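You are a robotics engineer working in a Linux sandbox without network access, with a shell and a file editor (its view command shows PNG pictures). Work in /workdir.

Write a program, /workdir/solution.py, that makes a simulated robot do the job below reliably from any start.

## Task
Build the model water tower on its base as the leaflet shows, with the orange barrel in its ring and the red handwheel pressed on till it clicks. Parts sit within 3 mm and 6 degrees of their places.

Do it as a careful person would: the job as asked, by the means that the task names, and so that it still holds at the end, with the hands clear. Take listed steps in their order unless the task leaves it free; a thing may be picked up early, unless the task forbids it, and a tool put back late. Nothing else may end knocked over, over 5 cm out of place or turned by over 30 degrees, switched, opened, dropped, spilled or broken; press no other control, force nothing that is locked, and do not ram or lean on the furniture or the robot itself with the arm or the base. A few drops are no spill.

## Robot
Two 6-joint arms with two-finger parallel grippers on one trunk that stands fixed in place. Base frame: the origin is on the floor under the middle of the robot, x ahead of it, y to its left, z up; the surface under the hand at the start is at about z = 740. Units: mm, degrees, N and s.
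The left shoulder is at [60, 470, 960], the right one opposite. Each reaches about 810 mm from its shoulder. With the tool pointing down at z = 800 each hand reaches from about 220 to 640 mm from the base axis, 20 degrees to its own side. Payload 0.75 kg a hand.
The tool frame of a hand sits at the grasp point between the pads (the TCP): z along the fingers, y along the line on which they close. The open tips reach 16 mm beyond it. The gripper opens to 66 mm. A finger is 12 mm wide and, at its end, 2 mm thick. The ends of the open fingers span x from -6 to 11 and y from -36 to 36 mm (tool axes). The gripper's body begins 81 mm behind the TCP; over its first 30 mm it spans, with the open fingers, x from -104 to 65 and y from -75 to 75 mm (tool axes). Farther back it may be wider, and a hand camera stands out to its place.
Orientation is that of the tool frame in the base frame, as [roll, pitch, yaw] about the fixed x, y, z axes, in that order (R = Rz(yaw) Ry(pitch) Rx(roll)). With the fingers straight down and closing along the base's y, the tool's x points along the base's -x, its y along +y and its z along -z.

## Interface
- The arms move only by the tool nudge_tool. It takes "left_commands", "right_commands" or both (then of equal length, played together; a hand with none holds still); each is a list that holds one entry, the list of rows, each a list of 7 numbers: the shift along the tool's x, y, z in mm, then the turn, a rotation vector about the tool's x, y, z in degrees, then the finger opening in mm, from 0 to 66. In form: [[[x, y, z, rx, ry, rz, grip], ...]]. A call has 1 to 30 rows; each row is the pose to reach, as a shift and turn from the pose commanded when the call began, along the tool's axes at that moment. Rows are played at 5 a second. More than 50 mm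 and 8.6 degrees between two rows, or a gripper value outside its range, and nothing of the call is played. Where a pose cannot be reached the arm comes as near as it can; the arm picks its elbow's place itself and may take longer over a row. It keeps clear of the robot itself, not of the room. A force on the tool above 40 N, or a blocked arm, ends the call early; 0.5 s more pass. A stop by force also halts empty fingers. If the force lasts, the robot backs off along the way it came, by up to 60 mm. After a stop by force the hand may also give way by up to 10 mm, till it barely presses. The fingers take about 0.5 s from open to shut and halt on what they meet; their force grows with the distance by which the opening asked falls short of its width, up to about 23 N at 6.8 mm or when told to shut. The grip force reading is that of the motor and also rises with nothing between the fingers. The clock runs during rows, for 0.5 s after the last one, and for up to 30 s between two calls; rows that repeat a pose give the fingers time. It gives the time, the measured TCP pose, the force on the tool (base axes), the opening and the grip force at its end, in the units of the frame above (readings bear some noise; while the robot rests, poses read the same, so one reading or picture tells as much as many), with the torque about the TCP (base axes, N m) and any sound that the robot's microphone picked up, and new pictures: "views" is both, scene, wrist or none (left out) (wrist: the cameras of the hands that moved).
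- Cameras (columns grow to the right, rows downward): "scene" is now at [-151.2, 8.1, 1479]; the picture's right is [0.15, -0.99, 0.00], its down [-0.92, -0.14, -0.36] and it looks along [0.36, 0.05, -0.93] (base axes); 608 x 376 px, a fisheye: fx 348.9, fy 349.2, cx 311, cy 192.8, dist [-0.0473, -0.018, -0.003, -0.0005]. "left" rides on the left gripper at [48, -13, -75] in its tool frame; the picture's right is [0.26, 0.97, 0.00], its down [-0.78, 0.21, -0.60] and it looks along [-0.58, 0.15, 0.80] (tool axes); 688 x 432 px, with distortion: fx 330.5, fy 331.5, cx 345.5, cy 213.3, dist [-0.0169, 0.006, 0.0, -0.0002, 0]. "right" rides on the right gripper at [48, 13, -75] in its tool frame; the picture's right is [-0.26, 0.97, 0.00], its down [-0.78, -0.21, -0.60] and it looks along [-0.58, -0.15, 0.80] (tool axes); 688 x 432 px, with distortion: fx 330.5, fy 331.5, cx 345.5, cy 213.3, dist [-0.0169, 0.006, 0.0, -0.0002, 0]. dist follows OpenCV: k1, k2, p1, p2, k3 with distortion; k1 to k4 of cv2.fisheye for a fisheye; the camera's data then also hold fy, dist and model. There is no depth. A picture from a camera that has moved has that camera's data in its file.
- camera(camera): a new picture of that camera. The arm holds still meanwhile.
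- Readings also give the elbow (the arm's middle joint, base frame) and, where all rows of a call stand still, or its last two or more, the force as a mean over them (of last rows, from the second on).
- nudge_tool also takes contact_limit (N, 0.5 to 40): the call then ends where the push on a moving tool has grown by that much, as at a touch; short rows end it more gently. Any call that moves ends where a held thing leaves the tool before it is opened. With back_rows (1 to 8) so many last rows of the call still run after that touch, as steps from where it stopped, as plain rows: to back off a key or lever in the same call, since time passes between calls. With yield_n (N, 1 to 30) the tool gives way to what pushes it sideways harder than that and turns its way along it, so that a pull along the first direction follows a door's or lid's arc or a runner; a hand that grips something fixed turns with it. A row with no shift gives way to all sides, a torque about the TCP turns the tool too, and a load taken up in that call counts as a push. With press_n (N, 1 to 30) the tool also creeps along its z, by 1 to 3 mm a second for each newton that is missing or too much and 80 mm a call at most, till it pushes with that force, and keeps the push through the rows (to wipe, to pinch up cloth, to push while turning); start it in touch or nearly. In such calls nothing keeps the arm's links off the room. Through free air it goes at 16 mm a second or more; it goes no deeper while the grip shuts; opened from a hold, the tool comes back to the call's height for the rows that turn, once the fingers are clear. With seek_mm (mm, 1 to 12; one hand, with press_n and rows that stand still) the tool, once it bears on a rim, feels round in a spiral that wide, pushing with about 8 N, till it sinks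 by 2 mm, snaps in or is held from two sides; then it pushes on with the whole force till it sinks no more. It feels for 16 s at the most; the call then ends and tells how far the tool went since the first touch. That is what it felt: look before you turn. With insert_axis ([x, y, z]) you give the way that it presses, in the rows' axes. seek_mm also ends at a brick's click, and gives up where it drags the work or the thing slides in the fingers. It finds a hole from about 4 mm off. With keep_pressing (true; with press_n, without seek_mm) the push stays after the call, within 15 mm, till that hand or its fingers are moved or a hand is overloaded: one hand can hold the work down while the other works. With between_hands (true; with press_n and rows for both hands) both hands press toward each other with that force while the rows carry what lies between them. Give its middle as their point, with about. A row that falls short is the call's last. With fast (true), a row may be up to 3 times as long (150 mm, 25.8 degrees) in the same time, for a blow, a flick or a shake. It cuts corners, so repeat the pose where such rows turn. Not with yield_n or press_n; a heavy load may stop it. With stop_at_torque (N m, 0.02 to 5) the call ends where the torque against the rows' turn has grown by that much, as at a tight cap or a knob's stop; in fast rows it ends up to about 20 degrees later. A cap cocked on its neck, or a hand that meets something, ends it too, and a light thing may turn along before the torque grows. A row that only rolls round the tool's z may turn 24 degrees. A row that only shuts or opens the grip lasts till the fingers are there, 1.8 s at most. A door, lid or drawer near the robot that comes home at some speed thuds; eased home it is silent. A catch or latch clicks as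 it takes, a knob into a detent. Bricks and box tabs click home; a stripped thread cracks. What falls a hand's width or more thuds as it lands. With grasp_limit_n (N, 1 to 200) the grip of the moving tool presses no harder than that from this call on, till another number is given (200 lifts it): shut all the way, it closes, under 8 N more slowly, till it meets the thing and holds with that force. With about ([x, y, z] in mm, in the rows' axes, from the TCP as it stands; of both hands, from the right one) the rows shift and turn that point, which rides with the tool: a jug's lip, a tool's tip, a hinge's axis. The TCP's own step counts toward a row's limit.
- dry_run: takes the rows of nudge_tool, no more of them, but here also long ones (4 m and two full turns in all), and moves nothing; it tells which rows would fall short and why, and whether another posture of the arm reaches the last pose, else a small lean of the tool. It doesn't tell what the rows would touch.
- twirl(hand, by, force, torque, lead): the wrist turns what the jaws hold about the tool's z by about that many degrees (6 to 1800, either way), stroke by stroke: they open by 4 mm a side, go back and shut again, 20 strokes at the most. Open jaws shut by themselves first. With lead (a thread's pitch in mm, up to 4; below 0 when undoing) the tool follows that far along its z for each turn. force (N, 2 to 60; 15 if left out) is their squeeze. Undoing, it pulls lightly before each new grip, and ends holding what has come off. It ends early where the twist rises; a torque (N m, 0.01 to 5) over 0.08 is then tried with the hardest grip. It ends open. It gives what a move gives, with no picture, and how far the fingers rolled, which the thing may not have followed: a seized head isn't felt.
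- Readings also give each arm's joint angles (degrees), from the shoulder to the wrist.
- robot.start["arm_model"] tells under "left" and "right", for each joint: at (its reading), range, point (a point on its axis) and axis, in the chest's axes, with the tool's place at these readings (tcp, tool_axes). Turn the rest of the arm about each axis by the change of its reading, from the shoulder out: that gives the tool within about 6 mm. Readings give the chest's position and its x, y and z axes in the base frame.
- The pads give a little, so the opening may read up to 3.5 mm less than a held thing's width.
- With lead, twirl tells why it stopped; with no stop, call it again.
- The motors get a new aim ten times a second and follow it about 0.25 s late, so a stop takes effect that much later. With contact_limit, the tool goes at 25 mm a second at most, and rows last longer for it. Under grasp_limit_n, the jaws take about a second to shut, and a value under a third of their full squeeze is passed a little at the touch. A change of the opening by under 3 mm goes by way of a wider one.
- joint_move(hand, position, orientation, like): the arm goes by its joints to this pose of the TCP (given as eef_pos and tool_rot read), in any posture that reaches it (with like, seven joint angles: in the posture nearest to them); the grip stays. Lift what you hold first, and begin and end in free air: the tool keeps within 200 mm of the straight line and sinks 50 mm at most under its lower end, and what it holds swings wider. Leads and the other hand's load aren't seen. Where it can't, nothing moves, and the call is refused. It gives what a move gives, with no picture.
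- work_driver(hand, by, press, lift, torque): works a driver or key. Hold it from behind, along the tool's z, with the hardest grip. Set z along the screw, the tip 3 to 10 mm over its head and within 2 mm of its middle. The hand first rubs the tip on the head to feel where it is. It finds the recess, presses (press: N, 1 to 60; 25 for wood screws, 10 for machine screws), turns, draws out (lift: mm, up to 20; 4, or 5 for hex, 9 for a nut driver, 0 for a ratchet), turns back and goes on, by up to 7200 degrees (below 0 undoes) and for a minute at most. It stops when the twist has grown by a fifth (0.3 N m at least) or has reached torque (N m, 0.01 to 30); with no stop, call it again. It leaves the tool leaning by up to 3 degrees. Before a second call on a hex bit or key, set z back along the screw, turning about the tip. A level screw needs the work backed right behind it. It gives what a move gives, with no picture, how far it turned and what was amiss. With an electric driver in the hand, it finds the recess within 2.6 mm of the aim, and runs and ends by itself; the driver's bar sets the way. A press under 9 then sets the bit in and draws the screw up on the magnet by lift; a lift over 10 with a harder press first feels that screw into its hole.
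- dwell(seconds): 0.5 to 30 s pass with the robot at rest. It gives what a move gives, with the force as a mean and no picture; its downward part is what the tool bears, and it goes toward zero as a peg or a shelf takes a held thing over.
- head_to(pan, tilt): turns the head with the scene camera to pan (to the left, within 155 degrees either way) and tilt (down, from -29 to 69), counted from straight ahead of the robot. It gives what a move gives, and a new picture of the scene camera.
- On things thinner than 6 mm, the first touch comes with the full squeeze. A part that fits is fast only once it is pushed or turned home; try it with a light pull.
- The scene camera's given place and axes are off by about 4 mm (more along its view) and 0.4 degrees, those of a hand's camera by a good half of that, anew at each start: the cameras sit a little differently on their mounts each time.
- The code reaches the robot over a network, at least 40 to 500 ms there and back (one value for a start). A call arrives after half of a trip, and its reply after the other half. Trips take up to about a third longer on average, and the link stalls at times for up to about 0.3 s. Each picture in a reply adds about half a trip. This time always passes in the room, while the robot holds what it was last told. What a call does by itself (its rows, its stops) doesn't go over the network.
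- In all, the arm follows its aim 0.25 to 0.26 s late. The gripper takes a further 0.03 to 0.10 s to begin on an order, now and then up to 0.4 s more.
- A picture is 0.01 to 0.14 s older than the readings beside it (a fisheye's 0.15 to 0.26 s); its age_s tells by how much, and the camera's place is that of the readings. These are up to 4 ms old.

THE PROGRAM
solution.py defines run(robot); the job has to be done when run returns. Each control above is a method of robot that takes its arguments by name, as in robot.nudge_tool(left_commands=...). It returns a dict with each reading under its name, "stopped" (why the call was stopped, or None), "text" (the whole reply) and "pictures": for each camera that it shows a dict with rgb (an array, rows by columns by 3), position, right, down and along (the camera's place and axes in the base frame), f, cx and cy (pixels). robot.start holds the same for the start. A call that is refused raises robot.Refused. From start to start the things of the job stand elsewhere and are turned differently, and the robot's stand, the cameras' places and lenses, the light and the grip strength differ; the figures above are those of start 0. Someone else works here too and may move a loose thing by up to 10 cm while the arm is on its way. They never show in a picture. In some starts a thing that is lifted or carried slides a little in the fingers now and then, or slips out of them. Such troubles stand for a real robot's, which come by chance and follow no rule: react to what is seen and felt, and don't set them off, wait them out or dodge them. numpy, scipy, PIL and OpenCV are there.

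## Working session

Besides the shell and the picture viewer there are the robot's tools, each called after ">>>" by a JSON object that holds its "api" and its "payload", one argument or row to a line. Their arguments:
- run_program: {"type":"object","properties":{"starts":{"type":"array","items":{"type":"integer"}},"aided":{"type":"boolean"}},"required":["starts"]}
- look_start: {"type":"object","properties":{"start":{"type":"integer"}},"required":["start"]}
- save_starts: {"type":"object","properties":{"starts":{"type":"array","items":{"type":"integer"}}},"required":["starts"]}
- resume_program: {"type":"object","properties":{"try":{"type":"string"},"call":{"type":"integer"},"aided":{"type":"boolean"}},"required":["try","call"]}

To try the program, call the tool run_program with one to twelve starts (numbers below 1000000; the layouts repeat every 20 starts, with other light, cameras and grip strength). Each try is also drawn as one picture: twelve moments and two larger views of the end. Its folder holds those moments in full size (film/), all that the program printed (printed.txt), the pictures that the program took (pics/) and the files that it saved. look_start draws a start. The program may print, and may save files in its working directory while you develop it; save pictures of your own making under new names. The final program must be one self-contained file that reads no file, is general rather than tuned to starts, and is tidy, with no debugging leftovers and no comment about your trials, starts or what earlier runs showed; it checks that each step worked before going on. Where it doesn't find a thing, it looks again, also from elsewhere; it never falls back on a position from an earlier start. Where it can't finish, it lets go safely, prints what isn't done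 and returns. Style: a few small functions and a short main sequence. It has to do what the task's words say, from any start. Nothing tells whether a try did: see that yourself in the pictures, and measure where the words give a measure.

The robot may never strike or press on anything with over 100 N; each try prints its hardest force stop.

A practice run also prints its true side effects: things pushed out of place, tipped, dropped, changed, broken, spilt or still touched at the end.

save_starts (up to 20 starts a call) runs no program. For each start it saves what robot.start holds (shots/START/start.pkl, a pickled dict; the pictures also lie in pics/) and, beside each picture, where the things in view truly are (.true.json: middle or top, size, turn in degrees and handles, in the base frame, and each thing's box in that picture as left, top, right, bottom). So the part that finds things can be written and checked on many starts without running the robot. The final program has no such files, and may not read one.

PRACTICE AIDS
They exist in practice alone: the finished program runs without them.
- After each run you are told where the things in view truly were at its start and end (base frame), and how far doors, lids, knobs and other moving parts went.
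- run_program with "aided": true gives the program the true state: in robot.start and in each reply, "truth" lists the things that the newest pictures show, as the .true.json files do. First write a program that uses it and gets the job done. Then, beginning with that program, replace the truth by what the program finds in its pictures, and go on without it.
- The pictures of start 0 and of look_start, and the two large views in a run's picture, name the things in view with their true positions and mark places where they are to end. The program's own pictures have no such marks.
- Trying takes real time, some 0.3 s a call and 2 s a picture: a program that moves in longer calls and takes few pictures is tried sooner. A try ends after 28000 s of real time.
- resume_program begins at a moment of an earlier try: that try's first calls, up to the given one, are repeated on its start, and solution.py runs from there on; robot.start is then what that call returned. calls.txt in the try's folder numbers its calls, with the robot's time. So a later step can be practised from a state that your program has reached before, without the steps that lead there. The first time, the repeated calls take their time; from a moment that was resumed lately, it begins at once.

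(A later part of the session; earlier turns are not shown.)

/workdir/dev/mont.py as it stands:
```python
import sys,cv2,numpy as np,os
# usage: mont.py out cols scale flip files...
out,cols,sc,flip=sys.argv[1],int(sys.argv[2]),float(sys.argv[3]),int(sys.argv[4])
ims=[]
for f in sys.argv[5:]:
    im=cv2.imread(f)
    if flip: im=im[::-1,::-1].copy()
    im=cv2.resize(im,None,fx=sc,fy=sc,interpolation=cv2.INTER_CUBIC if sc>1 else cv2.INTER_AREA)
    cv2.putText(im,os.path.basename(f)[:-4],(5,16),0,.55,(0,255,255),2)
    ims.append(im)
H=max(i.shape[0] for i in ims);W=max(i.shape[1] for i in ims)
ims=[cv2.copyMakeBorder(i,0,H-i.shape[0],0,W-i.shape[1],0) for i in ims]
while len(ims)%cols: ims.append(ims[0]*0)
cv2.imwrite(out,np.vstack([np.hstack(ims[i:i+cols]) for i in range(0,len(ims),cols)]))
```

>>> {"api": "run_program", "payload": {
  "starts": [302,303,304,305,308,309,312,314,315,316,317,318]
}}

```text
start 302: the program ran to its end; ended at 1159 s after 644 calls; force stops 0; side effects: none; picture: runs/034_start302/film.png
truly, at the start (base frame, mm): tower base middle [508.0, -89.0, 759.0], turned -180.0 degrees; tower leg middle [528.0, 249.0, 805.0], turned -89.0 degrees; tower leg middle [529.0, 196.0, 805.0], turned -89.0 degrees; tower leg middle [530.0, 143.0, 805.0], turned -89.0 degrees; tower leg middle [531.0, 90.0, 805.0], turned -89.0 degrees; grey brace frame middle [469.0, -293.0, 763.0], turned 111.0 degrees; tower platform middle [545.0, -442.0, 767.0], turned -111.0 degrees; blue standpipe middle [453.0, 227.0, 816.0], turned -89.0 degrees; yellow model ladder middle [459.0, 127.0, 815.0], turned -89.0 degrees; green tank section middle [337.0, -120.0, 761.0], turned 36.0 degrees; cream tank section middle [307.0, -364.0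, 768.0], turned -100.0 degrees; red tank roof middle [406.0, -500.0, 768.0], turned 100.0 degrees; orange model barrel middle [442.0, 86.0, 764.0], turned -86.0 degrees; red handwheel middle [296.0, 42.0, 746.0], turned 8.0 degrees; girder board middle [455.0, 167.0, 753.0], turned -89.0 degrees; tank board middle [443.0, -373.0, 748.0], turned -90.0 degrees
truly, at the end (base frame, mm): tower base middle [458.0, -54.0, 759.0], turned -154.0 degrees; tower leg middle [446.0, -109.0, 811.0], turned -64.0 degrees; tower leg middle [415.0, -44.0, 811.0], turned -64.0 degrees; tower leg middle [511.0, -78.0, 811.0], turned -64.0 degrees; tower leg middle [480.0, -13.0, 811.0], turned -64.0 degrees; grey brace frame middle [462.0, -61.0, 816.0], turned 26.0 degrees; tower platform middle [459.0, -55.0, 869.0], turned -154.0 degrees; blue standpipe middle [463.0, -61.0, 822.0], turned -150.0 degrees; yellow model ladder middle [437.0, -9.0, 821.0], turned -154.0 degrees; green tank section middle [462.0, -60.0, 884.0], turned 106.0 degrees; cream tank section middle [462.0, -60.0, 920.0], turned 62.0 degrees; red tank roof middle [462.0, -61.0, 955.0], turned -39.0 degrees; orange model barrel middle [515.0, 2.0, 770.0], turned -61.0 degrees; red handwheel middle [383.0, -66.0, 776.0], turned -70.0 degrees; tank board middle [443.0, -373.0, 748.0], turned -90.0 degrees; girder board middle [454.0, 168.0, 753.0], turned -89.0 degrees
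The water tower is built.

start 303: the program ran to its end; ended at 1151 s after 616 calls; force stops 0; side effects: none; picture: runs/034_start303/film.png
truly, at the start (base frame, mm): tower base middle [394.0, -76.0, 759.0], turned -105.0 degrees; tower leg middle [480.0, 270.0, 805.0], turned -90.0 degrees; tower leg middle [480.0, 217.0, 805.0], turned -90.0 degrees; tower leg middle [480.0, 164.0, 805.0], turned -90.0 degrees; tower leg middle [480.0, 111.0, 805.0], turned -90.0 degrees; grey brace frame middle [450.0, -307.0, 765.0], turned 21.0 degrees; tower platform middle [460.0, -542.0, 756.0], turned -2.0 degrees; blue standpipe middle [405.0, 250.0, 816.0], turned -90.0 degrees; yellow model ladder middle [409.0, 150.0, 815.0], turned -90.0 degrees; green tank section middle [335.0, -267.0, 769.0], turned -90.0 degrees; cream tank section middle [334.0, -386.0, 769.0], turned 91.0 degrees; red tank roof middle [343.0, -511.0, 767.0], turned -80.0 degrees; orange model barrel middle [535.0, 143.0, 751.0], turned -87.0 degrees; red handwheel middle [526.0, 202.0, 747.0], turned 98.0 degrees; tank board middle [410.0, -362.0, 748.0], turned -90.0 degrees; girder board middle [405.0, 190.0, 753.0], turned -90.0 degrees
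truly, at the end (base frame, mm): tower base middle [393.0, -73.0, 759.0], turned -105.0 degrees; tower leg middle [427.0, -118.0, 811.0], turned -15.0 degrees; tower leg middle [357.0, -100.0, 811.0], turned 75.0 degrees; tower leg middle [445.0, -49.0, 811.0], turned -15.0 degrees; tower leg middle [376.0, -30.0, 811.0], turned -15.0 degrees; grey brace frame middle [401.0, -74.0, 816.0], turned 165.0 degrees; tower platform middle [395.0, -72.0, 869.0], turned -105.0 degrees; blue standpipe middle [401.0, -75.0, 822.0], turned -20.0 degrees; yellow model ladder middle [344.0, -60.0, 821.0], turned -105.0 degrees; green tank section middle [401.0, -74.0, 884.0], turned 136.0 degrees; cream tank section middle [401.0, -74.0, 920.0], turned 16.0 degrees; red tank roof middle [401.0, -73.0, 955.0], turned 162.0 degrees; orange model barrel middle [387.0, 6.0, 770.0], turned 16.0 degrees; red handwheel middle [353.0, -138.0, 776.0], turned 164.0 degrees; tank board middle [410.0, -362.0, 748.0], turned -90.0 degrees; girder board middle [404.0, 191.0, 753.0], turned -91.0 degrees
The water tower is built.

start 304: the program ran to its end; ended at 1374 s after 685 calls; force stops 0; side effects: none; picture: runs/034_start304/film.png
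truly, at the start (base frame, mm): tower base middle [498.0, -5.0, 759.0], turned -8.0 degrees; tower leg middle [587.0, 319.0, 805.0], turned -93.0 degrees; tower leg middle [584.0, 266.0, 805.0], turned -93.0 degrees; tower leg middle [581.0, 214.0, 805.0], turned -93.0 degrees; tower leg middle [578.0, 161.0, 805.0], turned -93.0 degrees; grey brace frame middle [411.0, -187.0, 756.0], turned -173.0 degrees; tower platform middle [547.0, -273.0, 766.0], turned 75.0 degrees; blue standpipe middle [511.0, 304.0, 816.0], turned -93.0 degrees; yellow model ladder middle [509.0, 204.0, 815.0], turned -93.0 degrees; green tank section middle [447.0, -501.0, 761.0], turned 79.0 degrees; cream tank section middle [353.0, -414.0, 761.0], turned 2.0 degrees; red tank roof middle [543.0, -478.0, 765.0], turned -145.0 degrees; orange model barrel middle [343.0, 202.0, 756.0], turned -165.0 degrees; red handwheel middle [399.0, 133.0, 750.0], turned 87.0 degrees; tank board middle [512.0, -311.0, 748.0], turned -90.0 degrees; rusty roadside barrier middle [655.0, 813.0, 752.0], turned -86.0 degrees
truly, at the end (base frame, mm): tower base middle [455.0, -6.0, 759.0], turned -8.0 degrees; tower leg middle [486.0, -39.0, 811.0], turned -8.0 degrees; tower leg middle [425.0, 43.0, 811.0], turned 172.0 degrees; tower leg middle [414.0, -28.0, 811.0], turned 172.0 degrees; grey brace frame middle [456.0, 2.0, 816.0], turned 82.0 degrees; tower platform middle [454.0, -4.0, 869.0], turned -8.0 degrees; blue standpipe middle [456.0, 2.0, 822.0], turned 168.0 degrees; yellow model ladder middle [447.0, -56.0, 822.0], turned 172.0 degrees; green tank section middle [455.0, 2.0, 884.0], turned -153.0 degrees; cream tank section middle [454.0, 3.0, 920.0], turned 159.0 degrees; red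 tank roof middle [454.0, 3.0, 955.0], turned -19.0 degrees; orange model barrel middle [377.0, -23.0, 770.0], turned 142.0 degrees; red handwheel middle [524.0, -38.0, 776.0], turned 141.0 degrees; tank board middle [513.0, -310.0, 748.0], turned -90.0 degrees; girder board middle [507.0, 243.0, 753.0], turned -93.0 degrees
the wheel is not where it should be; trying again
The water tower is built.

start 305: the program ran to its end; ended at 1666 s after 716 calls; force stops 0; side effects: none; picture: runs/034_start305/film.png
truly, at the start (base frame, mm): tower base middle [549.0, -39.0, 759.0], turned 170.0 degrees; tower leg middle [617.0, 296.0, 805.0], turned -96.0 degrees; tower leg middle [611.0, 244.0, 805.0], turned -96.0 degrees; tower leg middle [605.0, 191.0, 805.0], turned -96.0 degrees; tower leg middle [599.0, 138.0, 805.0], turned -96.0 degrees; grey brace frame middle [489.0, -431.0, 759.0], turned -176.0 degrees; tower platform middle [617.0, -363.0, 767.0], turned -67.0 degrees; blue standpipe middle [540.0, 285.0, 816.0], turned -96.0 degrees; yellow model ladder middle [533.0, 185.0, 815.0], turned -96.0 degrees; green tank section middle [373.0, -27.0, 761.0], turned 139.0 degrees; cream tank section middle [392.0, -240.0, 769.0], turned 145.0 degrees; red tank roof middle [370.0, -510.0, 760.0], turned 65.0 degrees; orange model barrel middle [361.0, 215.0, 756.0], turned -166.0 degrees; red handwheel middle [507.0, 398.0, 746.0], turned 167.0 degrees; tank board middle [514.0, -298.0, 748.0], turned -87.0 degrees; rusty roadside barrier middle [655.0, 813.0, 752.0], turned -86.0 degrees
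truly, at the end (base frame, mm): tower base middle [511.0, -17.0, 759.0], turned -127.0 degrees; tower leg middle [525.0, -71.0, 811.0], turned -127.0 degrees; tower leg middle [468.0, -28.0, 811.0], turned -37.0 degrees; tower leg middle [568.0, -13.0, 811.0], turned -37.0 degrees; tower leg middle [511.0, 29.0, 811.0], turned -127.0 degrees; grey brace frame middle [518.0, -20.0, 816.0], turned -37.0 degrees; tower platform middle [513.0, -16.0, 869.0], turned -127.0 degrees; blue standpipe middle [518.0, -21.0, 822.0], turned 143.0 degrees; yellow model ladder middle [471.0, 15.0, 821.0], turned -127.0 degrees; green tank section middle [519.0, -20.0, 884.0], turned -169.0 degrees; cream tank section middle [519.0, -19.0, 920.0], turned -103.0 degrees; red tank roof middle [519.0, -19.0, 955.0], turned -138.0 degrees; orange model barrel middle [534.0, 59.0, 770.0], turned 21.0 degrees; red handwheel middle [450.0, -62.0, 776.0], turned -96.0 degrees; tank board middle [514.0, -298.0, 748.0], turned -87.0 degrees; girder board middle [532.0, 225.0, 753.0], turned -96.0 degrees
the left arm was stopped: stopped in row 1 (left hand): the held thing left the tool; the commanded pose is now the measured one; trying again
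The water tower is built.

start 308: the program ran to its end; ended at 1407 s after 692 calls; force stops 0; side effects: none; picture: runs/034_start308/film.png
truly, at the start (base frame, mm): tower base middle [487.0, -1.0, 759.0], turned 20.0 degrees; tower leg middle [599.0, 311.0, 805.0], turned -92.0 degrees; tower leg middle [597.0, 258.0, 805.0], turned -92.0 degrees; tower leg middle [595.0, 205.0, 805.0], turned -92.0 degrees; tower leg middle [593.0, 152.0, 805.0], turned -92.0 degrees; grey brace frame middle [589.0, -196.0, 761.0], turned -155.0 degrees; tower platform middle [651.0, -406.0, 761.0], turned 83.0 degrees; blue standpipe middle [523.0, 294.0, 816.0], turned -92.0 degrees; yellow model ladder middle [523.0, 194.0, 815.0], turned -92.0 degrees; green tank section middle [407.0, -195.0, 769.0], turned 89.0 degrees; cream tank section middle [387.0, -294.0, 769.0], turned -178.0 degrees; red tank roof middle [470.0, -330.0, 768.0], turned 62.0 degrees; orange model barrel middle [364.0, 182.0, 756.0], turned 10.0 degrees; red handwheel middle [462.0, 417.0, 746.0], turned -8.0 degrees
truly, at the end (base frame, mm): tower base middle [424.0, -5.0, 759.0], turned 58.0 degrees; tower leg middle [406.0, 48.0, 811.0], turned -122.0 degrees; tower leg middle [367.0, -13.0, 811.0], turned -122.0 degrees; tower leg middle [429.0, -51.0, 811.0], turned -122.0 degrees; grey brace frame middle [417.0, -2.0, 816.0], turned 148.0 degrees; tower platform middle [422.0, -5.0, 869.0], turned 58.0 degrees; blue standpipe middle [417.0, -2.0, 822.0], turned 170.0 degrees; yellow model ladder middle [467.0, -33.0, 821.0], turned -122.0 degrees; green tank section middle [417.0, -1.0, 884.0], turned 178.0 degrees; cream tank section middle [417.0, -2.0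, 920.0], turned -14.0 degrees; red tank roof middle [417.0, -2.0, 955.0], turned -152.0 degrees; orange model barrel middle [407.0, -82.0, 770.0], turned -96.0 degrees; tank board middle [505.0, -310.0, 748.0], turned -90.0 degrees; girder board middle [517.0, 236.0, 753.0], turned -92.0 degrees
The water tower is built.

start 309: the program ran to its end; ended at 1231 s after 666 calls; force stops 0; side effects: none; picture: runs/034_start309/film.png
truly, at the start (base frame, mm): tower base middle [493.0, -30.0, 759.0], turned -72.0 degrees; tower leg middle [557.0, 323.0, 805.0], turned -99.0 degrees; tower leg middle [549.0, 270.0, 805.0], turned -99.0 degrees; tower leg middle [541.0, 218.0, 805.0], turned -99.0 degrees; tower leg middle [532.0, 165.0, 805.0], turned -99.0 degrees; grey brace frame middle [483.0, -227.0, 764.0], turned 10.0 degrees; tower platform middle [562.0, -378.0, 767.0], turned 24.0 degrees; blue standpipe middle [480.0, 314.0, 816.0], turned -99.0 degrees; yellow model ladder middle [468.0, 215.0, 815.0], turned -99.0 degrees; green tank section middle [371.0, -304.0, 769.0], turned -71.0 degrees; cream tank section middle [331.0, -497.0, 761.0], turned 6.0 degrees; red tank roof middle [433.0, -489.0, 760.0], turned -76.0 degrees; orange model barrel middle [506.0, 244.0, 764.0], turned 153.0 degrees; red handwheel middle [310.0, 6.0, 746.0], turned 147.0 degrees; tank board middle [455.0, -310.0, 748.0], turned -90.0 degrees; girder board middle [471.0, 255.0, 753.0], turned -99.0 degrees
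truly, at the end (base frame, mm): tower base middle [470.0, 7.0, 759.0], turned -85.0 degrees; tower leg middle [517.0, -24.0, 811.0], turned -85.0 degrees; tower leg middle [445.0, -30.0, 811.0], turned 95.0 degrees; tower leg middle [510.0, 48.0, 811.0], turned -85.0 degrees; tower leg middle [438.0, 42.0, 811.0], turned 5.0 degrees; grey brace frame middle [477.0, 9.0, 816.0], turned -85.0 degrees; tower platform middle [471.0, 9.0, 869.0], turned -85.0 degrees; blue standpipe middle [478.0, 9.0, 822.0], turned 125.0 degrees; yellow model ladder middle [419.0, 4.0, 821.0], turned -86.0 degrees; green tank section middle [479.0, 10.0, 884.0], turned -140.0 degrees; cream tank section middle [479.0, 10.0, 920.0], turned -124.0 degrees; red tank roof middle [478.0, 10.0, 955.0], turned 80.0 degrees; orange model barrel middle [437.0, 79.0, 770.0], turned 38.0 degrees; red handwheel middle [454.0, -67.0, 776.0], turned 140.0 degrees; tank board middle [455.0, -310.0, 748.0], turned -90.0 degrees; girder board middle [463.0, 257.0, 753.0], turned -99.0 degrees
The water tower is built.

start 312: the program ran to its end; ended at 1393 s after 735 calls; force stops 0; side effects: none; picture: runs/034_start312/film.png
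truly, at the start (base frame, mm): tower base middle [451.0, -14.0, 759.0], turned 45.0 degrees; tower leg middle [611.0, 341.0, 805.0], turned -90.0 degrees; tower leg middle [611.0, 288.0, 805.0], turned -90.0 degrees; tower leg middle [610.0, 182.0, 805.0], turned -90.0 degrees; grey brace frame middle [507.0, -264.0, 763.0], turned -166.0 degrees; tower platform middle [555.0, -412.0, 766.0], turned -129.0 degrees; blue standpipe middle [536.0, 321.0, 816.0], turned -90.0 degrees; yellow model ladder middle [539.0, 221.0, 815.0], turned -90.0 degrees; green tank section middle [413.0, -228.0, 769.0], turned -87.0 degrees; cream tank section middle [418.0, -323.0, 769.0], turned -87.0 degrees; red tank roof middle [366.0, -432.0, 767.0], turned -38.0 degrees; orange model barrel middle [535.0, 258.0, 764.0], turned -77.0 degrees; red handwheel middle [458.0, 285.0, 754.0], turned 28.0 degrees; tank board middle [493.0, -319.0, 748.0], turned -87.0 degrees; rusty roadside barrier middle [655.0, 813.0, 752.0], turned -86.0 degrees; green rag middle [677.0, 526.0, 761.0], its own corners [[681.0, 587.0, 742.0], [595.0, 551.0, 742.0], [751.0, 547.0, 764.0], [779.0, 539.0, 741.0]], 24% lying open
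truly, at the end (base frame, mm): tower base middle [451.0, -15.0, 759.0], turned 45.0 degrees; tower leg middle [445.0, 41.0, 811.0], turned -46.0 degrees; tower leg middle [496.0, -11.0, 811.0], turned -46.0 degrees; tower leg middle [394.0, -10.0, 811.0], turned -136.0 degrees; tower leg middle [444.0, -61.0, 811.0], turned -46.0 degrees; grey brace frame middle [445.0, -10.0, 816.0], turned 44.0 degrees; tower platform middle [449.0, -15.0, 869.0], turned 44.0 degrees; blue standpipe middle [445.0, -10.0, 822.0], turned 162.0 degrees; yellow model ladder middle [486.0, -52.0, 821.0], turned -135.0 degrees; green tank section middle [444.0, -10.0, 884.0], turned -178.0 degrees; cream tank section middle [444.0, -11.0, 920.0], turned -147.0 degrees; red tank roof middle [444.0, -11.0, 955.0], turned 157.0 degrees; orange model barrel middle [417.0, -87.0, 770.0], turned 13.0 degrees; tank board middle [493.0, -319.0, 748.0], turned -87.0 degrees; girder board middle [533.0, 262.0, 753.0], turned -90.0 degrees
the green is not where it should be; trying again
The water tower is built.

start 314: the program ran to its end; ended at 1427 s after 684 calls; force stops 0; side effects: none; picture: runs/034_start314/film.png
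truly, at the start (base frame, mm): tower base middle [526.0, -27.0, 759.0], turned -93.0 degrees; tower leg middle [607.0, 319.0, 805.0], turned -93.0 degrees; tower leg middle [604.0, 266.0, 805.0], turned -93.0 degrees; tower leg middle [600.0, 214.0, 805.0], turned -93.0 degrees; tower leg middle [597.0, 161.0, 805.0], turned -93.0 degrees; grey brace frame middle [505.0, -226.0, 762.0], turned 109.0 degrees; tower platform middle [591.0, -440.0, 763.0], turned 97.0 degrees; blue standpipe middle [531.0, 304.0, 816.0], turned -93.0 degrees; yellow model ladder middle [528.0, 204.0, 815.0], turned -93.0 degrees; green tank section middle [360.0, -352.0, 766.0], turned -174.0 degrees; cream tank section middle [369.0, -116.0, 761.0], turned 130.0 degrees; red tank roof middle [397.0, -437.0, 768.0], turned -109.0 degrees; orange model barrel middle [554.0, 133.0, 764.0], turned 74.0 degrees; red handwheel middle [359.0, 174.0, 746.0], turned 164.0 degrees; tank board middle [508.0, -332.0, 748.0], turned -86.0 degrees; water tower leaflet middle [803.0, -86.0, 873.0], turned -84.0 degrees
truly, at the end (base frame, mm): tower base middle [501.0, 11.0, 759.0], turned -120.0 degrees; tower leg middle [522.0, -41.0, 811.0], turned -30.0 degrees; tower leg middle [460.0, -5.0, 811.0], turned -30.0 degrees; tower leg middle [558.0, 22.0, 811.0], turned -30.0 degrees; tower leg middle [495.0, 58.0, 811.0], turned -120.0 degrees; grey brace frame middle [509.0, 8.0, 816.0], turned -120.0 degrees; tower platform middle [503.0, 11.0, 869.0], turned -120.0 degrees; blue standpipe middle [509.0, 9.0, 822.0], turned 174.0 degrees; yellow model ladder middle [458.0, 37.0, 821.0], turned -120.0 degrees; green tank section middle [510.0, 8.0, 884.0], turned 82.0 degrees; cream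 tank section middle [510.0, 8.0, 920.0], turned -139.0 degrees; red tank roof middle [510.0, 8.0, 955.0], turned 147.0 degrees; orange model barrel middle [515.0, 90.0, 770.0], turned 44.0 degrees; red handwheel middle [446.0, -41.0, 776.0], turned 90.0 degrees; tank board middle [508.0, -332.0, 748.0], turned -86.0 degrees; girder board middle [528.0, 244.0, 753.0], turned -93.0 degrees
The water tower is built.

start 315: the program ran to its end; ended at 1083 s after 621 calls; force stops 0; side effects: none; picture: runs/034_start315/film.png
truly, at the start (base frame, mm): tower base middle [452.0, -22.0, 759.0], turned -97.0 degrees; tower leg middle [580.0, 320.0, 805.0], turned -90.0 degrees; tower leg middle [580.0, 267.0, 805.0], turned -90.0 degrees; tower leg middle [580.0, 214.0, 805.0], turned -90.0 degrees; tower leg middle [580.0, 161.0, 805.0], turned -90.0 degrees; grey brace frame middle [535.0, -213.0, 762.0], turned 42.0 degrees; tower platform middle [541.0, -449.0, 760.0], turned -178.0 degrees; blue standpipe middle [505.0, 300.0, 816.0], turned -90.0 degrees; yellow model ladder middle [509.0, 200.0, 815.0], turned -90.0 degrees; green tank section middle [394.0, -221.0, 769.0], turned 66.0 degrees; cream tank section middle [423.0, -336.0, 769.0], turned 25.0 degrees; red tank roof middle [418.0, -476.0, 765.0], turned 7.0 degrees; orange model barrel middle [391.0, 114.0, 751.0], turned -4.0 degrees; tank board middle [505.0, -310.0, 748.0], turned -90.0 degrees
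truly, at the end (base frame, mm): tower base middle [451.0, -21.0, 759.0], turned -97.0 degrees; tower leg middle [491.0, -62.0, 811.0], turned -7.0 degrees; tower leg middle [419.0, -53.0, 811.0], turned -97.0 degrees; tower leg middle [500.0, 10.0, 811.0], turned -7.0 degrees; tower leg middle [428.0, 19.0, 811.0], turned -97.0 degrees; grey brace frame middle [459.0, -21.0, 816.0], turned -7.0 degrees; tower platform middle [453.0, -21.0, 869.0], turned -97.0 degrees; blue standpipe middle [459.0, -22.0, 822.0], turned 140.0 degrees; yellow model ladder middle [401.0, -14.0, 821.0], turned -97.0 degrees; green tank section middle [460.0, -22.0, 884.0], turned -17.0 degrees; cream tank section middle [461.0, -22.0, 920.0], turned -28.0 degrees; red tank roof middle [460.0, -21.0, 955.0], turned 149.0 degrees; orange model barrel middle [434.0, 56.0, 770.0], turned 161.0 degrees; red handwheel middle [421.0, -91.0, 776.0], turned -22.0 degrees; tank board middle [505.0, -310.0, 748.0], turned -90.0 degrees; girder board middle [504.0, 241.0, 753.0], turned -90.0 degrees
The water tower is built.

start 316: the program ran to its end; ended at 1297 s after 603 calls; force stops 0; side effects: none; picture: runs/034_start316/film.png
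truly, at the start (base frame, mm): tower base middle [506.0, 0.0, 759.0], turned -81.0 degrees; tower leg middle [530.0, 323.0, 805.0], turned -91.0 degrees; tower leg middle [529.0, 270.0, 805.0], turned -91.0 degrees; tower leg middle [529.0, 217.0, 805.0], turned -91.0 degrees; tower leg middle [528.0, 164.0, 805.0], turned -91.0 degrees; grey brace frame middle [541.0, -236.0, 763.0], turned -108.0 degrees; tower platform middle [563.0, -419.0, 761.0], turned -25.0 degrees; blue standpipe middle [455.0, 304.0, 816.0], turned -91.0 degrees; yellow model ladder middle [457.0, 204.0, 815.0], turned -91.0 degrees; green tank section middle [327.0, -159.0, 766.0], turned 119.0 degrees; cream tank section middle [401.0, -257.0, 769.0], turned -67.0 degrees; red tank roof middle [418.0, -510.0, 760.0], turned 60.0 degrees; orange model barrel middle [438.0, 394.0, 756.0], turned 115.0 degrees; red handwheel middle [364.0, 136.0, 754.0], turned 91.0 degrees; girder board middle [454.0, 244.0, 753.0], turned -91.0 degrees; tank board middle [460.0, -297.0, 748.0], turned -84.0 degrees
truly, at the end (base frame, mm): tower base middle [506.0, 0.0, 759.0], turned -81.0 degrees; tower leg middle [555.0, -27.0, 811.0], turned -81.0 degrees; tower leg middle [484.0, -39.0, 811.0], turned -81.0 degrees; tower leg middle [543.0, 44.0, 811.0], turned -81.0 degrees; tower leg middle [472.0, 32.0, 811.0], turned -81.0 degrees; grey brace frame middle [514.0, 2.0, 816.0], turned -81.0 degrees; tower platform middle [507.0, 2.0, 869.0], turned -80.0 degrees; blue standpipe middle [514.0, 2.0, 822.0], turned 155.0 degrees; yellow model ladder middle [455.0, -7.0, 821.0], turned -81.0 degrees; green tank section middle [514.0, 2.0, 884.0], turned 166.0 degrees; cream tank section middle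 [514.0, 3.0, 920.0], turned 29.0 degrees; red tank roof middle [513.0, 3.0, 955.0], turned -158.0 degrees; orange model barrel middle [468.0, 70.0, 770.0], turned -41.0 degrees; red handwheel middle [496.0, -76.0, 776.0], turned 145.0 degrees; tank board middle [460.0, -297.0, 748.0], turned -84.0 degrees; girder board middle [455.0, 243.0, 753.0], turned -91.0 degrees
The water tower is built.

start 317: the program ran to its end; ended at 1144 s after 609 calls; force stops 0; side effects: none; picture: runs/034_start317/film.png
truly, at the start (base frame, mm): tower base middle [547.0, -27.0, 759.0], turned -178.0 degrees; tower leg middle [580.0, 320.0, 805.0], turned -90.0 degrees; tower leg middle [580.0, 267.0, 805.0], turned -90.0 degrees; tower leg middle [580.0, 214.0, 805.0], turned -90.0 degrees; tower leg middle [580.0, 161.0, 805.0], turned -90.0 degrees; grey brace frame middle [553.0, -203.0, 763.0], turned 168.0 degrees; tower platform middle [550.0, -383.0, 767.0], turned -166.0 degrees; blue standpipe middle [505.0, 300.0, 816.0], turned -90.0 degrees; yellow model ladder middle [509.0, 200.0, 815.0], turned -90.0 degrees; green tank section middle [410.0, -208.0, 769.0], turned -7.0 degrees; cream tank section middle [439.0, -343.0, 769.0], turned 8.0 degrees; red tank roof middle [398.0, -470.0, 765.0], turned -30.0 degrees; orange model barrel middle [372.0, 190.0, 756.0], turned -20.0 degrees; red handwheel middle [625.0, 128.0, 747.0], turned 69.0 degrees; tank board middle [505.0, -310.0, 748.0], turned -90.0 degrees; rusty roadside barrier middle [655.0, 813.0, 752.0], turned -86.0 degrees
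truly, at the end (base frame, mm): tower base middle [419.0, 9.0, 759.0], turned -163.0 degrees; tower leg middle [398.0, -44.0, 811.0], turned -73.0 degrees; tower leg middle [377.0, 26.0, 811.0], turned 17.0 degrees; tower leg middle [467.0, -23.0, 811.0], turned -73.0 degrees; tower leg middle [446.0, 46.0, 811.0], turned -73.0 degrees; grey brace frame middle [422.0, 1.0, 816.0], turned -163.0 degrees; tower platform middle [421.0, 8.0, 869.0], turned -163.0 degrees; blue standpipe middle [422.0, 1.0, 822.0], turned -171.0 degrees; yellow model ladder middle [406.0, 58.0, 821.0], turned -163.0 degrees; green tank section middle [423.0, 2.0, 884.0], turned -65.0 degrees; cream tank section middle [422.0, 2.0, 920.0], turned -50.0 degrees; red tank roof middle [422.0, 1.0, 955.0], turned 108.0 degrees; orange model barrel middle [483.0, 55.0, 770.0], turned -168.0 degrees; red handwheel middle [343.0, 9.0, 776.0], turned 54.0 degrees; tank board middle [505.0, -310.0, 748.0], turned -90.0 degrees; girder board middle [504.0, 240.0, 753.0], turned -90.0 degrees
The water tower is built.

start 318: the program ran to its end; ended at 1237 s after 678 calls; force stops 0; side effects: none; picture: runs/034_start318/film.png
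truly, at the start (base frame, mm): tower base middle [467.0, -58.0, 759.0], turned 1.0 degrees; tower leg middle [607.0, 322.0, 805.0], turned -97.0 degrees; tower leg middle [601.0, 270.0, 805.0], turned -97.0 degrees; tower leg middle [594.0, 217.0, 805.0], turned -97.0 degrees; tower leg middle [588.0, 165.0, 805.0], turned -97.0 degrees; grey brace frame middle [532.0, -214.0, 764.0], turned 32.0 degrees; tower platform middle [638.0, -405.0, 762.0], turned 170.0 degrees; blue standpipe middle [530.0, 312.0, 816.0], turned -97.0 degrees; yellow model ladder middle [522.0, 212.0, 815.0], turned -97.0 degrees; green tank section middle [368.0, -182.0, 766.0], turned 91.0 degrees; cream tank section middle [420.0, -318.0, 769.0], turned -88.0 degrees; red tank roof middle [407.0, -432.0, 768.0], turned 171.0 degrees; orange model barrel middle [447.0, 345.0, 764.0], turned 76.0 degrees; red handwheel middle [483.0, 140.0, 751.0], turned -19.0 degrees; tank board middle [495.0, -316.0, 748.0], turned -88.0 degrees; rusty roadside barrier middle [655.0, 813.0, 752.0], turned -86.0 degrees
truly, at the end (base frame, mm): tower base middle [441.0, -24.0, 759.0], turned -11.0 degrees; tower leg middle [484.0, 13.0, 811.0], turned -12.0 degrees; tower leg middle [470.0, -58.0, 811.0], turned -11.0 degrees; tower leg middle [413.0, 27.0, 811.0], turned 168.0 degrees; tower leg middle [399.0, -44.0, 811.0], turned -101.0 degrees; grey brace frame middle [441.0, -16.0, 816.0], turned -11.0 degrees; tower platform middle [440.0, -22.0, 869.0], turned -11.0 degrees; blue standpipe middle [441.0, -16.0, 822.0], turned 138.0 degrees; yellow model ladder middle [430.0, -73.0, 821.0], turned 168.0 degrees; green tank section middle [441.0, -15.0, 884.0], turned 6.0 degrees; cream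 tank section middle [441.0, -14.0, 920.0], turned 64.0 degrees; red tank roof middle [442.0, -14.0, 955.0], turned 103.0 degrees; orange model barrel middle [362.0, -36.0, 770.0], turned -40.0 degrees; red handwheel middle [508.0, -60.0, 776.0], turned 34.0 degrees; tank board middle [496.0, -315.0, 748.0], turned -88.0 degrees; girder board middle [521.0, 253.0, 753.0], turned -97.0 degrees
The water tower is built.
```

```bash
cd /workdir/dev; python - <<'E'
import glob,subprocess
F=[]
for s in(304,308,312):
    fs=sorted(f for f in glob.glob(f'/workdir/runs/034_start{s}/pics/*.png') if 'scene' not in f)
    print(s,[f.split('/')[-1][:-4] for f in fs[-24:]])
E
ls ../runs/034_start308/film
```

```text
304 ['644_left', '646_left', '657_right', '660_right', '662_right', '666_right', '671_left', '672_right', '674_left', '675_right', '686_left', '689_right', '691_left', '695_left', '698_left', '700_left', '705_left', '709_right', '710_left', '713_right', '714_left', '724_right', '727_right', '730_left']
308 ['657_left', '660_right', '661_left', '665_right', '666_left', '675_right', '678_left', '680_left', '685_left', '688_left', '690_left', '694_left', '697_left', '708_right', '711_right', '713_right', '718_right', '722_left', '723_right', '725_left', '726_right', '736_left', '739_right', '741_right']
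312 ['682_left', '696_right', '697_left', '699_right', '700_left', '711_right', '714_left', '716_left', '722_left', '725_left', '727_left', '732_left', '735_left', '746_right', '749_right', '751_right', '755_right', '759_left', '760_right', '763_left', '764_right', '775_left', '778_right', '780_right']
00_0s.png
01_56s.png
02_99s.png
03_155s.png
04_244s.png
05_338s.png
06_519s.png
07_680s.png
08_844s.png
09_1043s.png
10_1222s.png
11_1407s.png
```

View /workdir/runs/034_start308/film.png

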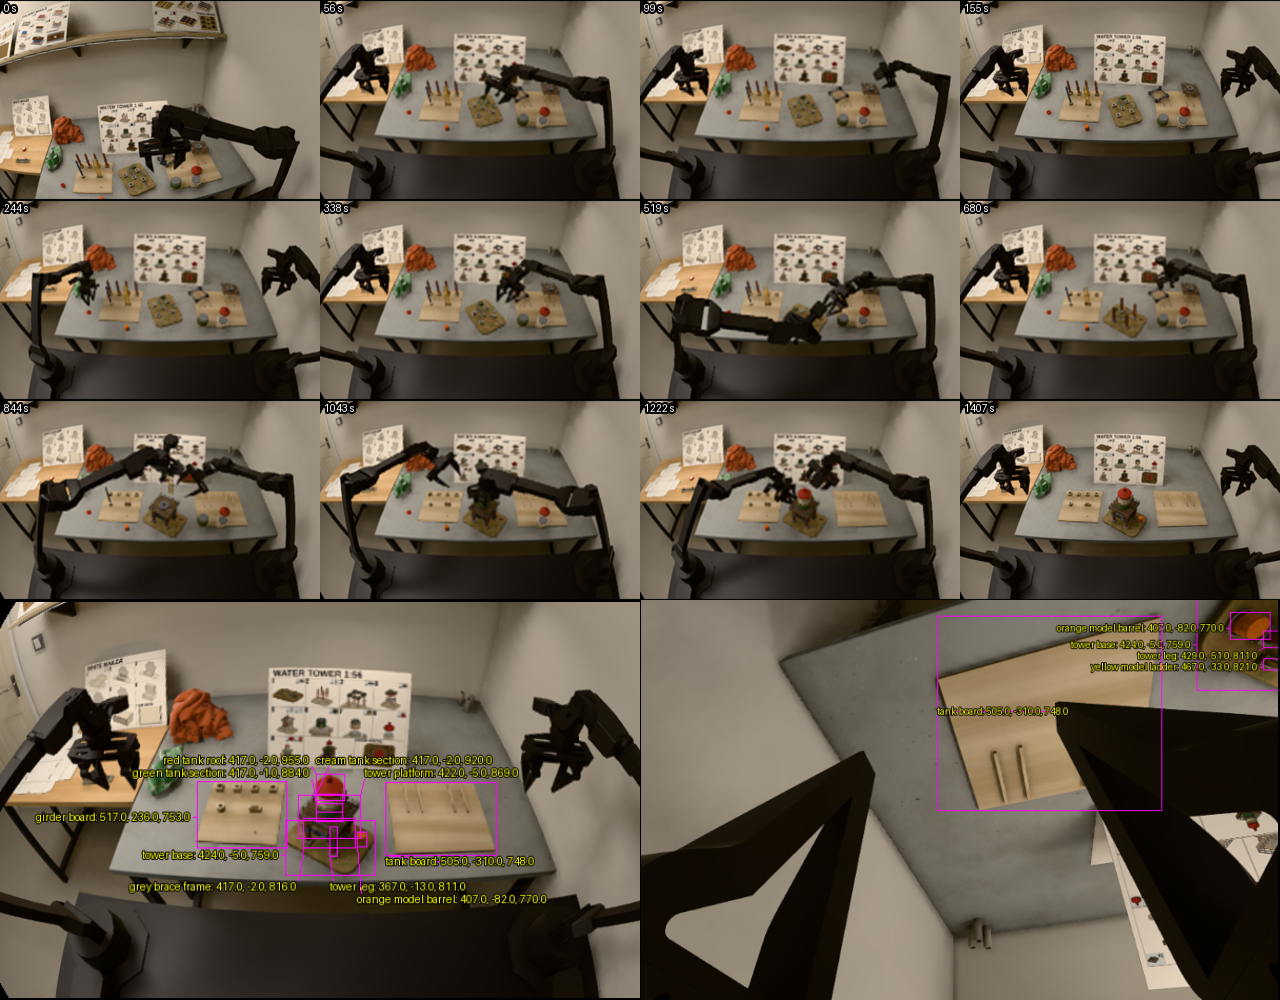

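```bash
cd /workdir/dev; R=../runs/034_start; python mont.py v/a.png 3 0.72 1 ${R}308/pics/{675_right,678_left,680_left}.png ${R}312/pics/{711_right,714_left,716_left}.png ${R}304/pics/{686_left,689_right,691_left}.png; grep -n -i "stop\|left the" ${R}305/calls.txt | head; grep -n "joint_move\|head_to" ${R}305/calls.txt | awk '{printf "%s:%s:%s ", $1,$2,substr($4,1,1)}'
```

```text
1:1:1.4:j 2:2:3.2:j 5:5:11.2:h 6:6:19.8:h 33:33:112.9:h 39:39:140.6:h 45:45:162.9:h 52:52:191.4:h 58:58:210.9:h 69:69:254.4:h 75:75:277.8:h 86:86:319.2:h 261:261:709.3:j 262:262:710.5:j 277:277:766.2:h 305:305:873.7:h 
```

View /workdir/dev/v/a.png

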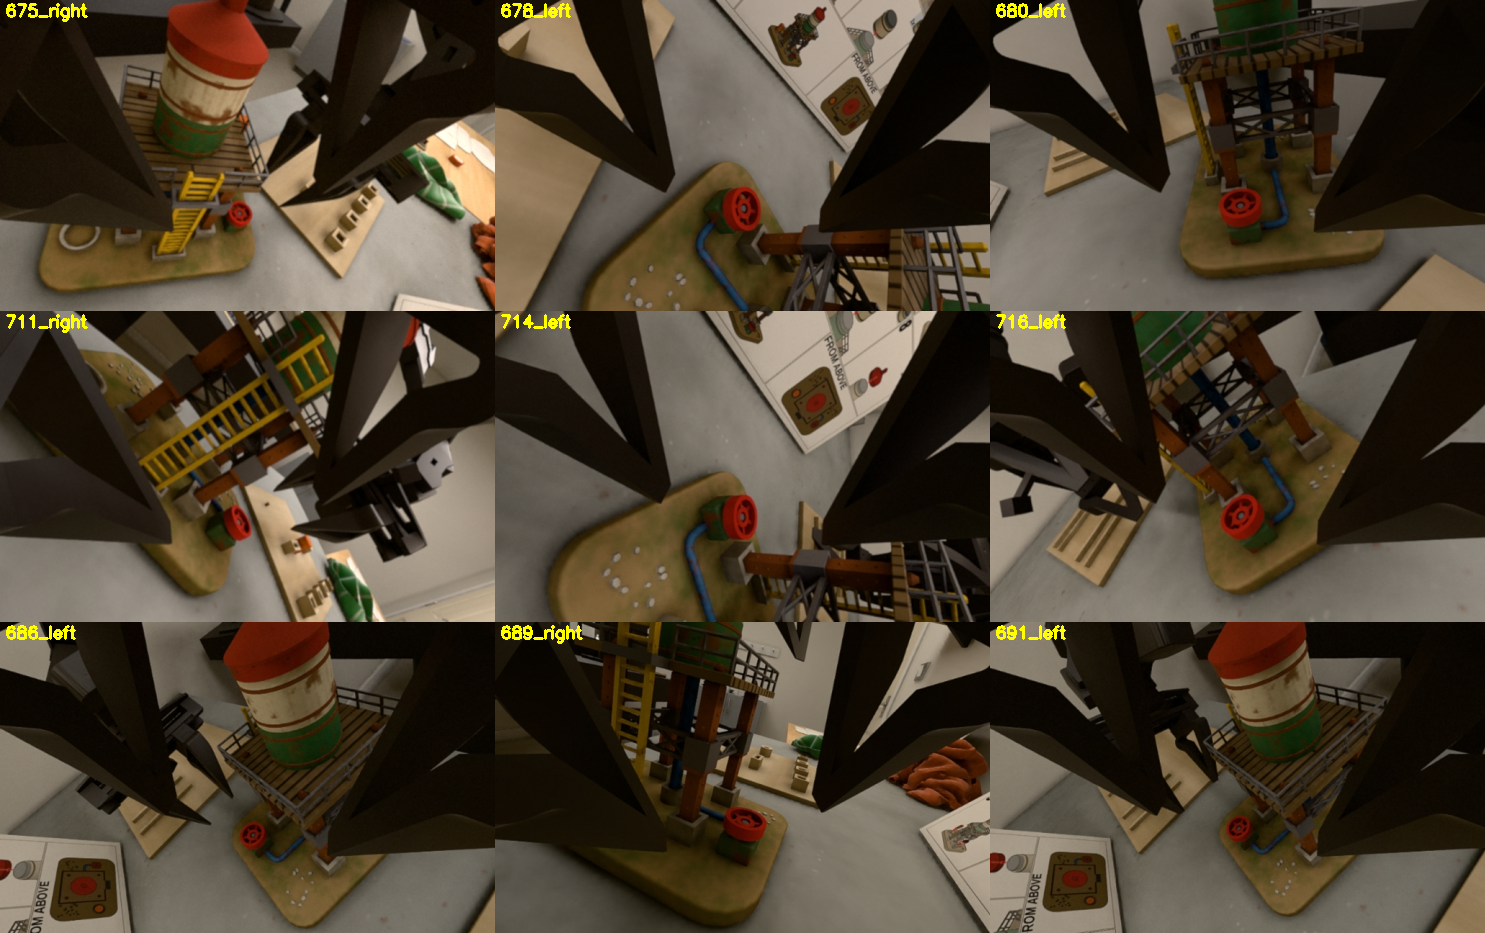

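```bash
cd /workdir; cmp solution.py dev/solution_v4.py && echo same; wc -l solution.py; grep -n -i -E "open\(|pickle|truth|imwrite|np\.load|DEV|run 0|start [0-9]" solution.py | head; ls runs | tail -15; ls runs/034_start305; cat runs/034_start305/printed.txt; sed -n 245,275p runs/034_start305/calls.txt | cut -c1-260
```

```text
same
1982 solution.py
349:def scatter(deviations, frame=np.eye(4)):
350:    """The covariance of a thing's pose from standard deviations along the axes of a frame on it."""
352:    return A @ np.diag(np.square(deviations)) @ A.T
367:        """Starts afresh with one entry; the spread is a covariance or six standard deviations."""
031_start204
032_start204
033_start204
034_start302
034_start303
034_start304
034_start305
034_start308
034_start309
034_start312
034_start314
034_start315
034_start316
034_start317
034_start318
calls.txt
film
film.png
pics
printed.txt
solution.py
the left arm was stopped: stopped in row 1 (left hand): the held thing left the tool; the commanded pose is now the measured one; trying again
The water tower is built.
245 673.2 s camera
246 675.4 s nudge_tool
247 676.9 s nudge_tool
248 677.5 s camera
249 679.3 s nudge_tool
250 679.8 s camera
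251 681.3 s nudge_tool
252 683.1 s nudge_tool
253 683.6 s camera
254 685.1 s nudge_tool
255 687.9 s nudge_tool
256 688.4 s camera
257 692.6 s nudge_tool
258 701.0 s nudge_tool
259 707.0 s nudge_tool
260 708.2 s nudge_tool
261 709.3 s joint_move
262 710.5 s joint_move
263 717.7 s nudge_tool
264 719.0 s nudge_tool
265 722.7 s nudge_tool
266 723.3 s camera
267 729.4 s nudge_tool
268 733.5 s nudge_tool
269 735.5 s nudge_tool
270 735.9 s camera
271 743.4 s nudge_tool
272 743.9 s camera
273 750.6 s nudge_tool
274 751.0 s camera
275 758.0 s nudge_tool
```

```bash
cd /workdir; ls runs/034_start305/pics | sed -n 1,400p | awk -F_ '$1>=245 && $1<=285' | tr '\n' ' '; echo; ls runs/034_start305/pics | wc -l;  ls runs/034_start305/pics | tail -5; ls runs/034_start305/film; grep -n "joint_move" -B25 -A25 solution.py | sed -n 1,160p
```

```text
247_left.json 247_left.png 249_left.json 249_left.png 252_left.json 252_left.png 255_left.json 255_left.png 259_right.json 259_right.png 260_left.json 260_left.png 264_right.json 264_right.png 265_left.json 265_left.png 274_right.json 274_right.png 276_right.json 276_right.png 279_left.json 279_left.png 283_left.json 283_left.png 
466
762_right.png
767_left.json
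767_left.png
769_left.json
769_left.png
00_0s.png
01_66s.png
02_120s.png
03_191s.png
04_278s.png
05_439s.png
06_605s.png
07_766s.png
08_921s.png
09_1141s.png
10_1405s.png
11_1666s.png
987-        return things + [part for hand in HANDS if hand not in without
988-                         for part in arm_scene(hand, self.belief.posture(hand), self.width[hand])]
989-
990-    def bare_around(self, points):
991-        """How far the table is bare around the places under the points."""
992-        cells = np.clip(((points - BENCH[0])[..., :2] / GRID).round(), 0, np.subtract(self.bare.shape, 1)).astype(int)
993-        return self.bare[cells[..., 0], cells[..., 1]]
994-
995-    def room_for(self, hand, q, scene, opening=None, loaded=True):
996-        """The clearance of an arm, and of what it holds, in each of the postures."""
997-        balls = [hand_balls(round(opening or self.width[hand]))]
998-        for name in self.held(hand) if loaded else ():
999-            points = apply(self.belief.value[name], thinned(THINGS[name].shape.points, 80))
1000-            balls.append(np.c_[points, np.ones(len(points))])
1001-        centres, radii = arm_balls(hand, q, np.vstack(balls))
1002-        over_clutter = (radii > 12) & (self.bare_around(centres) < radii)
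1003-        return clearance(scene + [(ROOM, np.eye(4))], centres, radii, TABLE + CLUTTER * over_clutter)
1004-
1005-    # moving
1006-
1007-    def restart(self, hand):
1008-        """Gives the arm a known command that holds it where it is."""
1009-        q = self.aim[hand] = self.belief.joints[hand]
1010-        self.command[hand], self.side[hand], self.trim[hand] = q - friction_band(hand, q)[0], np.zeros(6), np.zeros(6)
1011-        T = forward(hand, self.command[hand])
1012:        self.call('joint_move', hand=hand, position=T[:3, 3].tolist(),
1013-                  orientation=Rotation.from_matrix(T[:3, :3]).as_euler('xyz', True).tolist())
1014-
1015-    def play(self, hand, commands):
1016-        """Sends joint commands as rows of nudge_tool."""
1017-        commands = stepped(hand, [self.command[hand], *commands], 46, 8)
1018-        for first in range(0, len(commands), 30):
1019-            batch = commands[first:first + 30]
1020-            rows = twist(inv(forward(hand, self.command[hand])) @ forward(hand, batch))
1021-            rows = np.c_[rows, np.full(len(rows), self.grip[hand])]
1022-            stopped = self.call('nudge_tool', **{hand + '_commands': [rows.tolist()]})['stopped']
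1023-            self.command[hand] = batch[-1]
1024-            for arm in HANDS if stopped else ():
1025-                self.restart(arm)
1026-            for name in self.held(hand):
1027-                if 'left the tool' in str(stopped) or self.width[hand] < self.gripped[hand] - 2.2:
1028-                    self.put(name, None, self.where(name), np.ones(6))
1029-                    raise Trouble(f'the {name} slipped out')
1030-            if stopped:
1031-                raise Trouble(f'the {hand} arm was stopped: {stopped}')
1032-
1033-    def follow(self, hand, path, free=True):
1034-        """Leads the arm through true postures; each joint's command runs ahead by its friction.
1035-
1036-        What a move in free air falls short by is made up for in the next one."""
1037-        wanted = path - self.belief.value[hand + ' joints']
```

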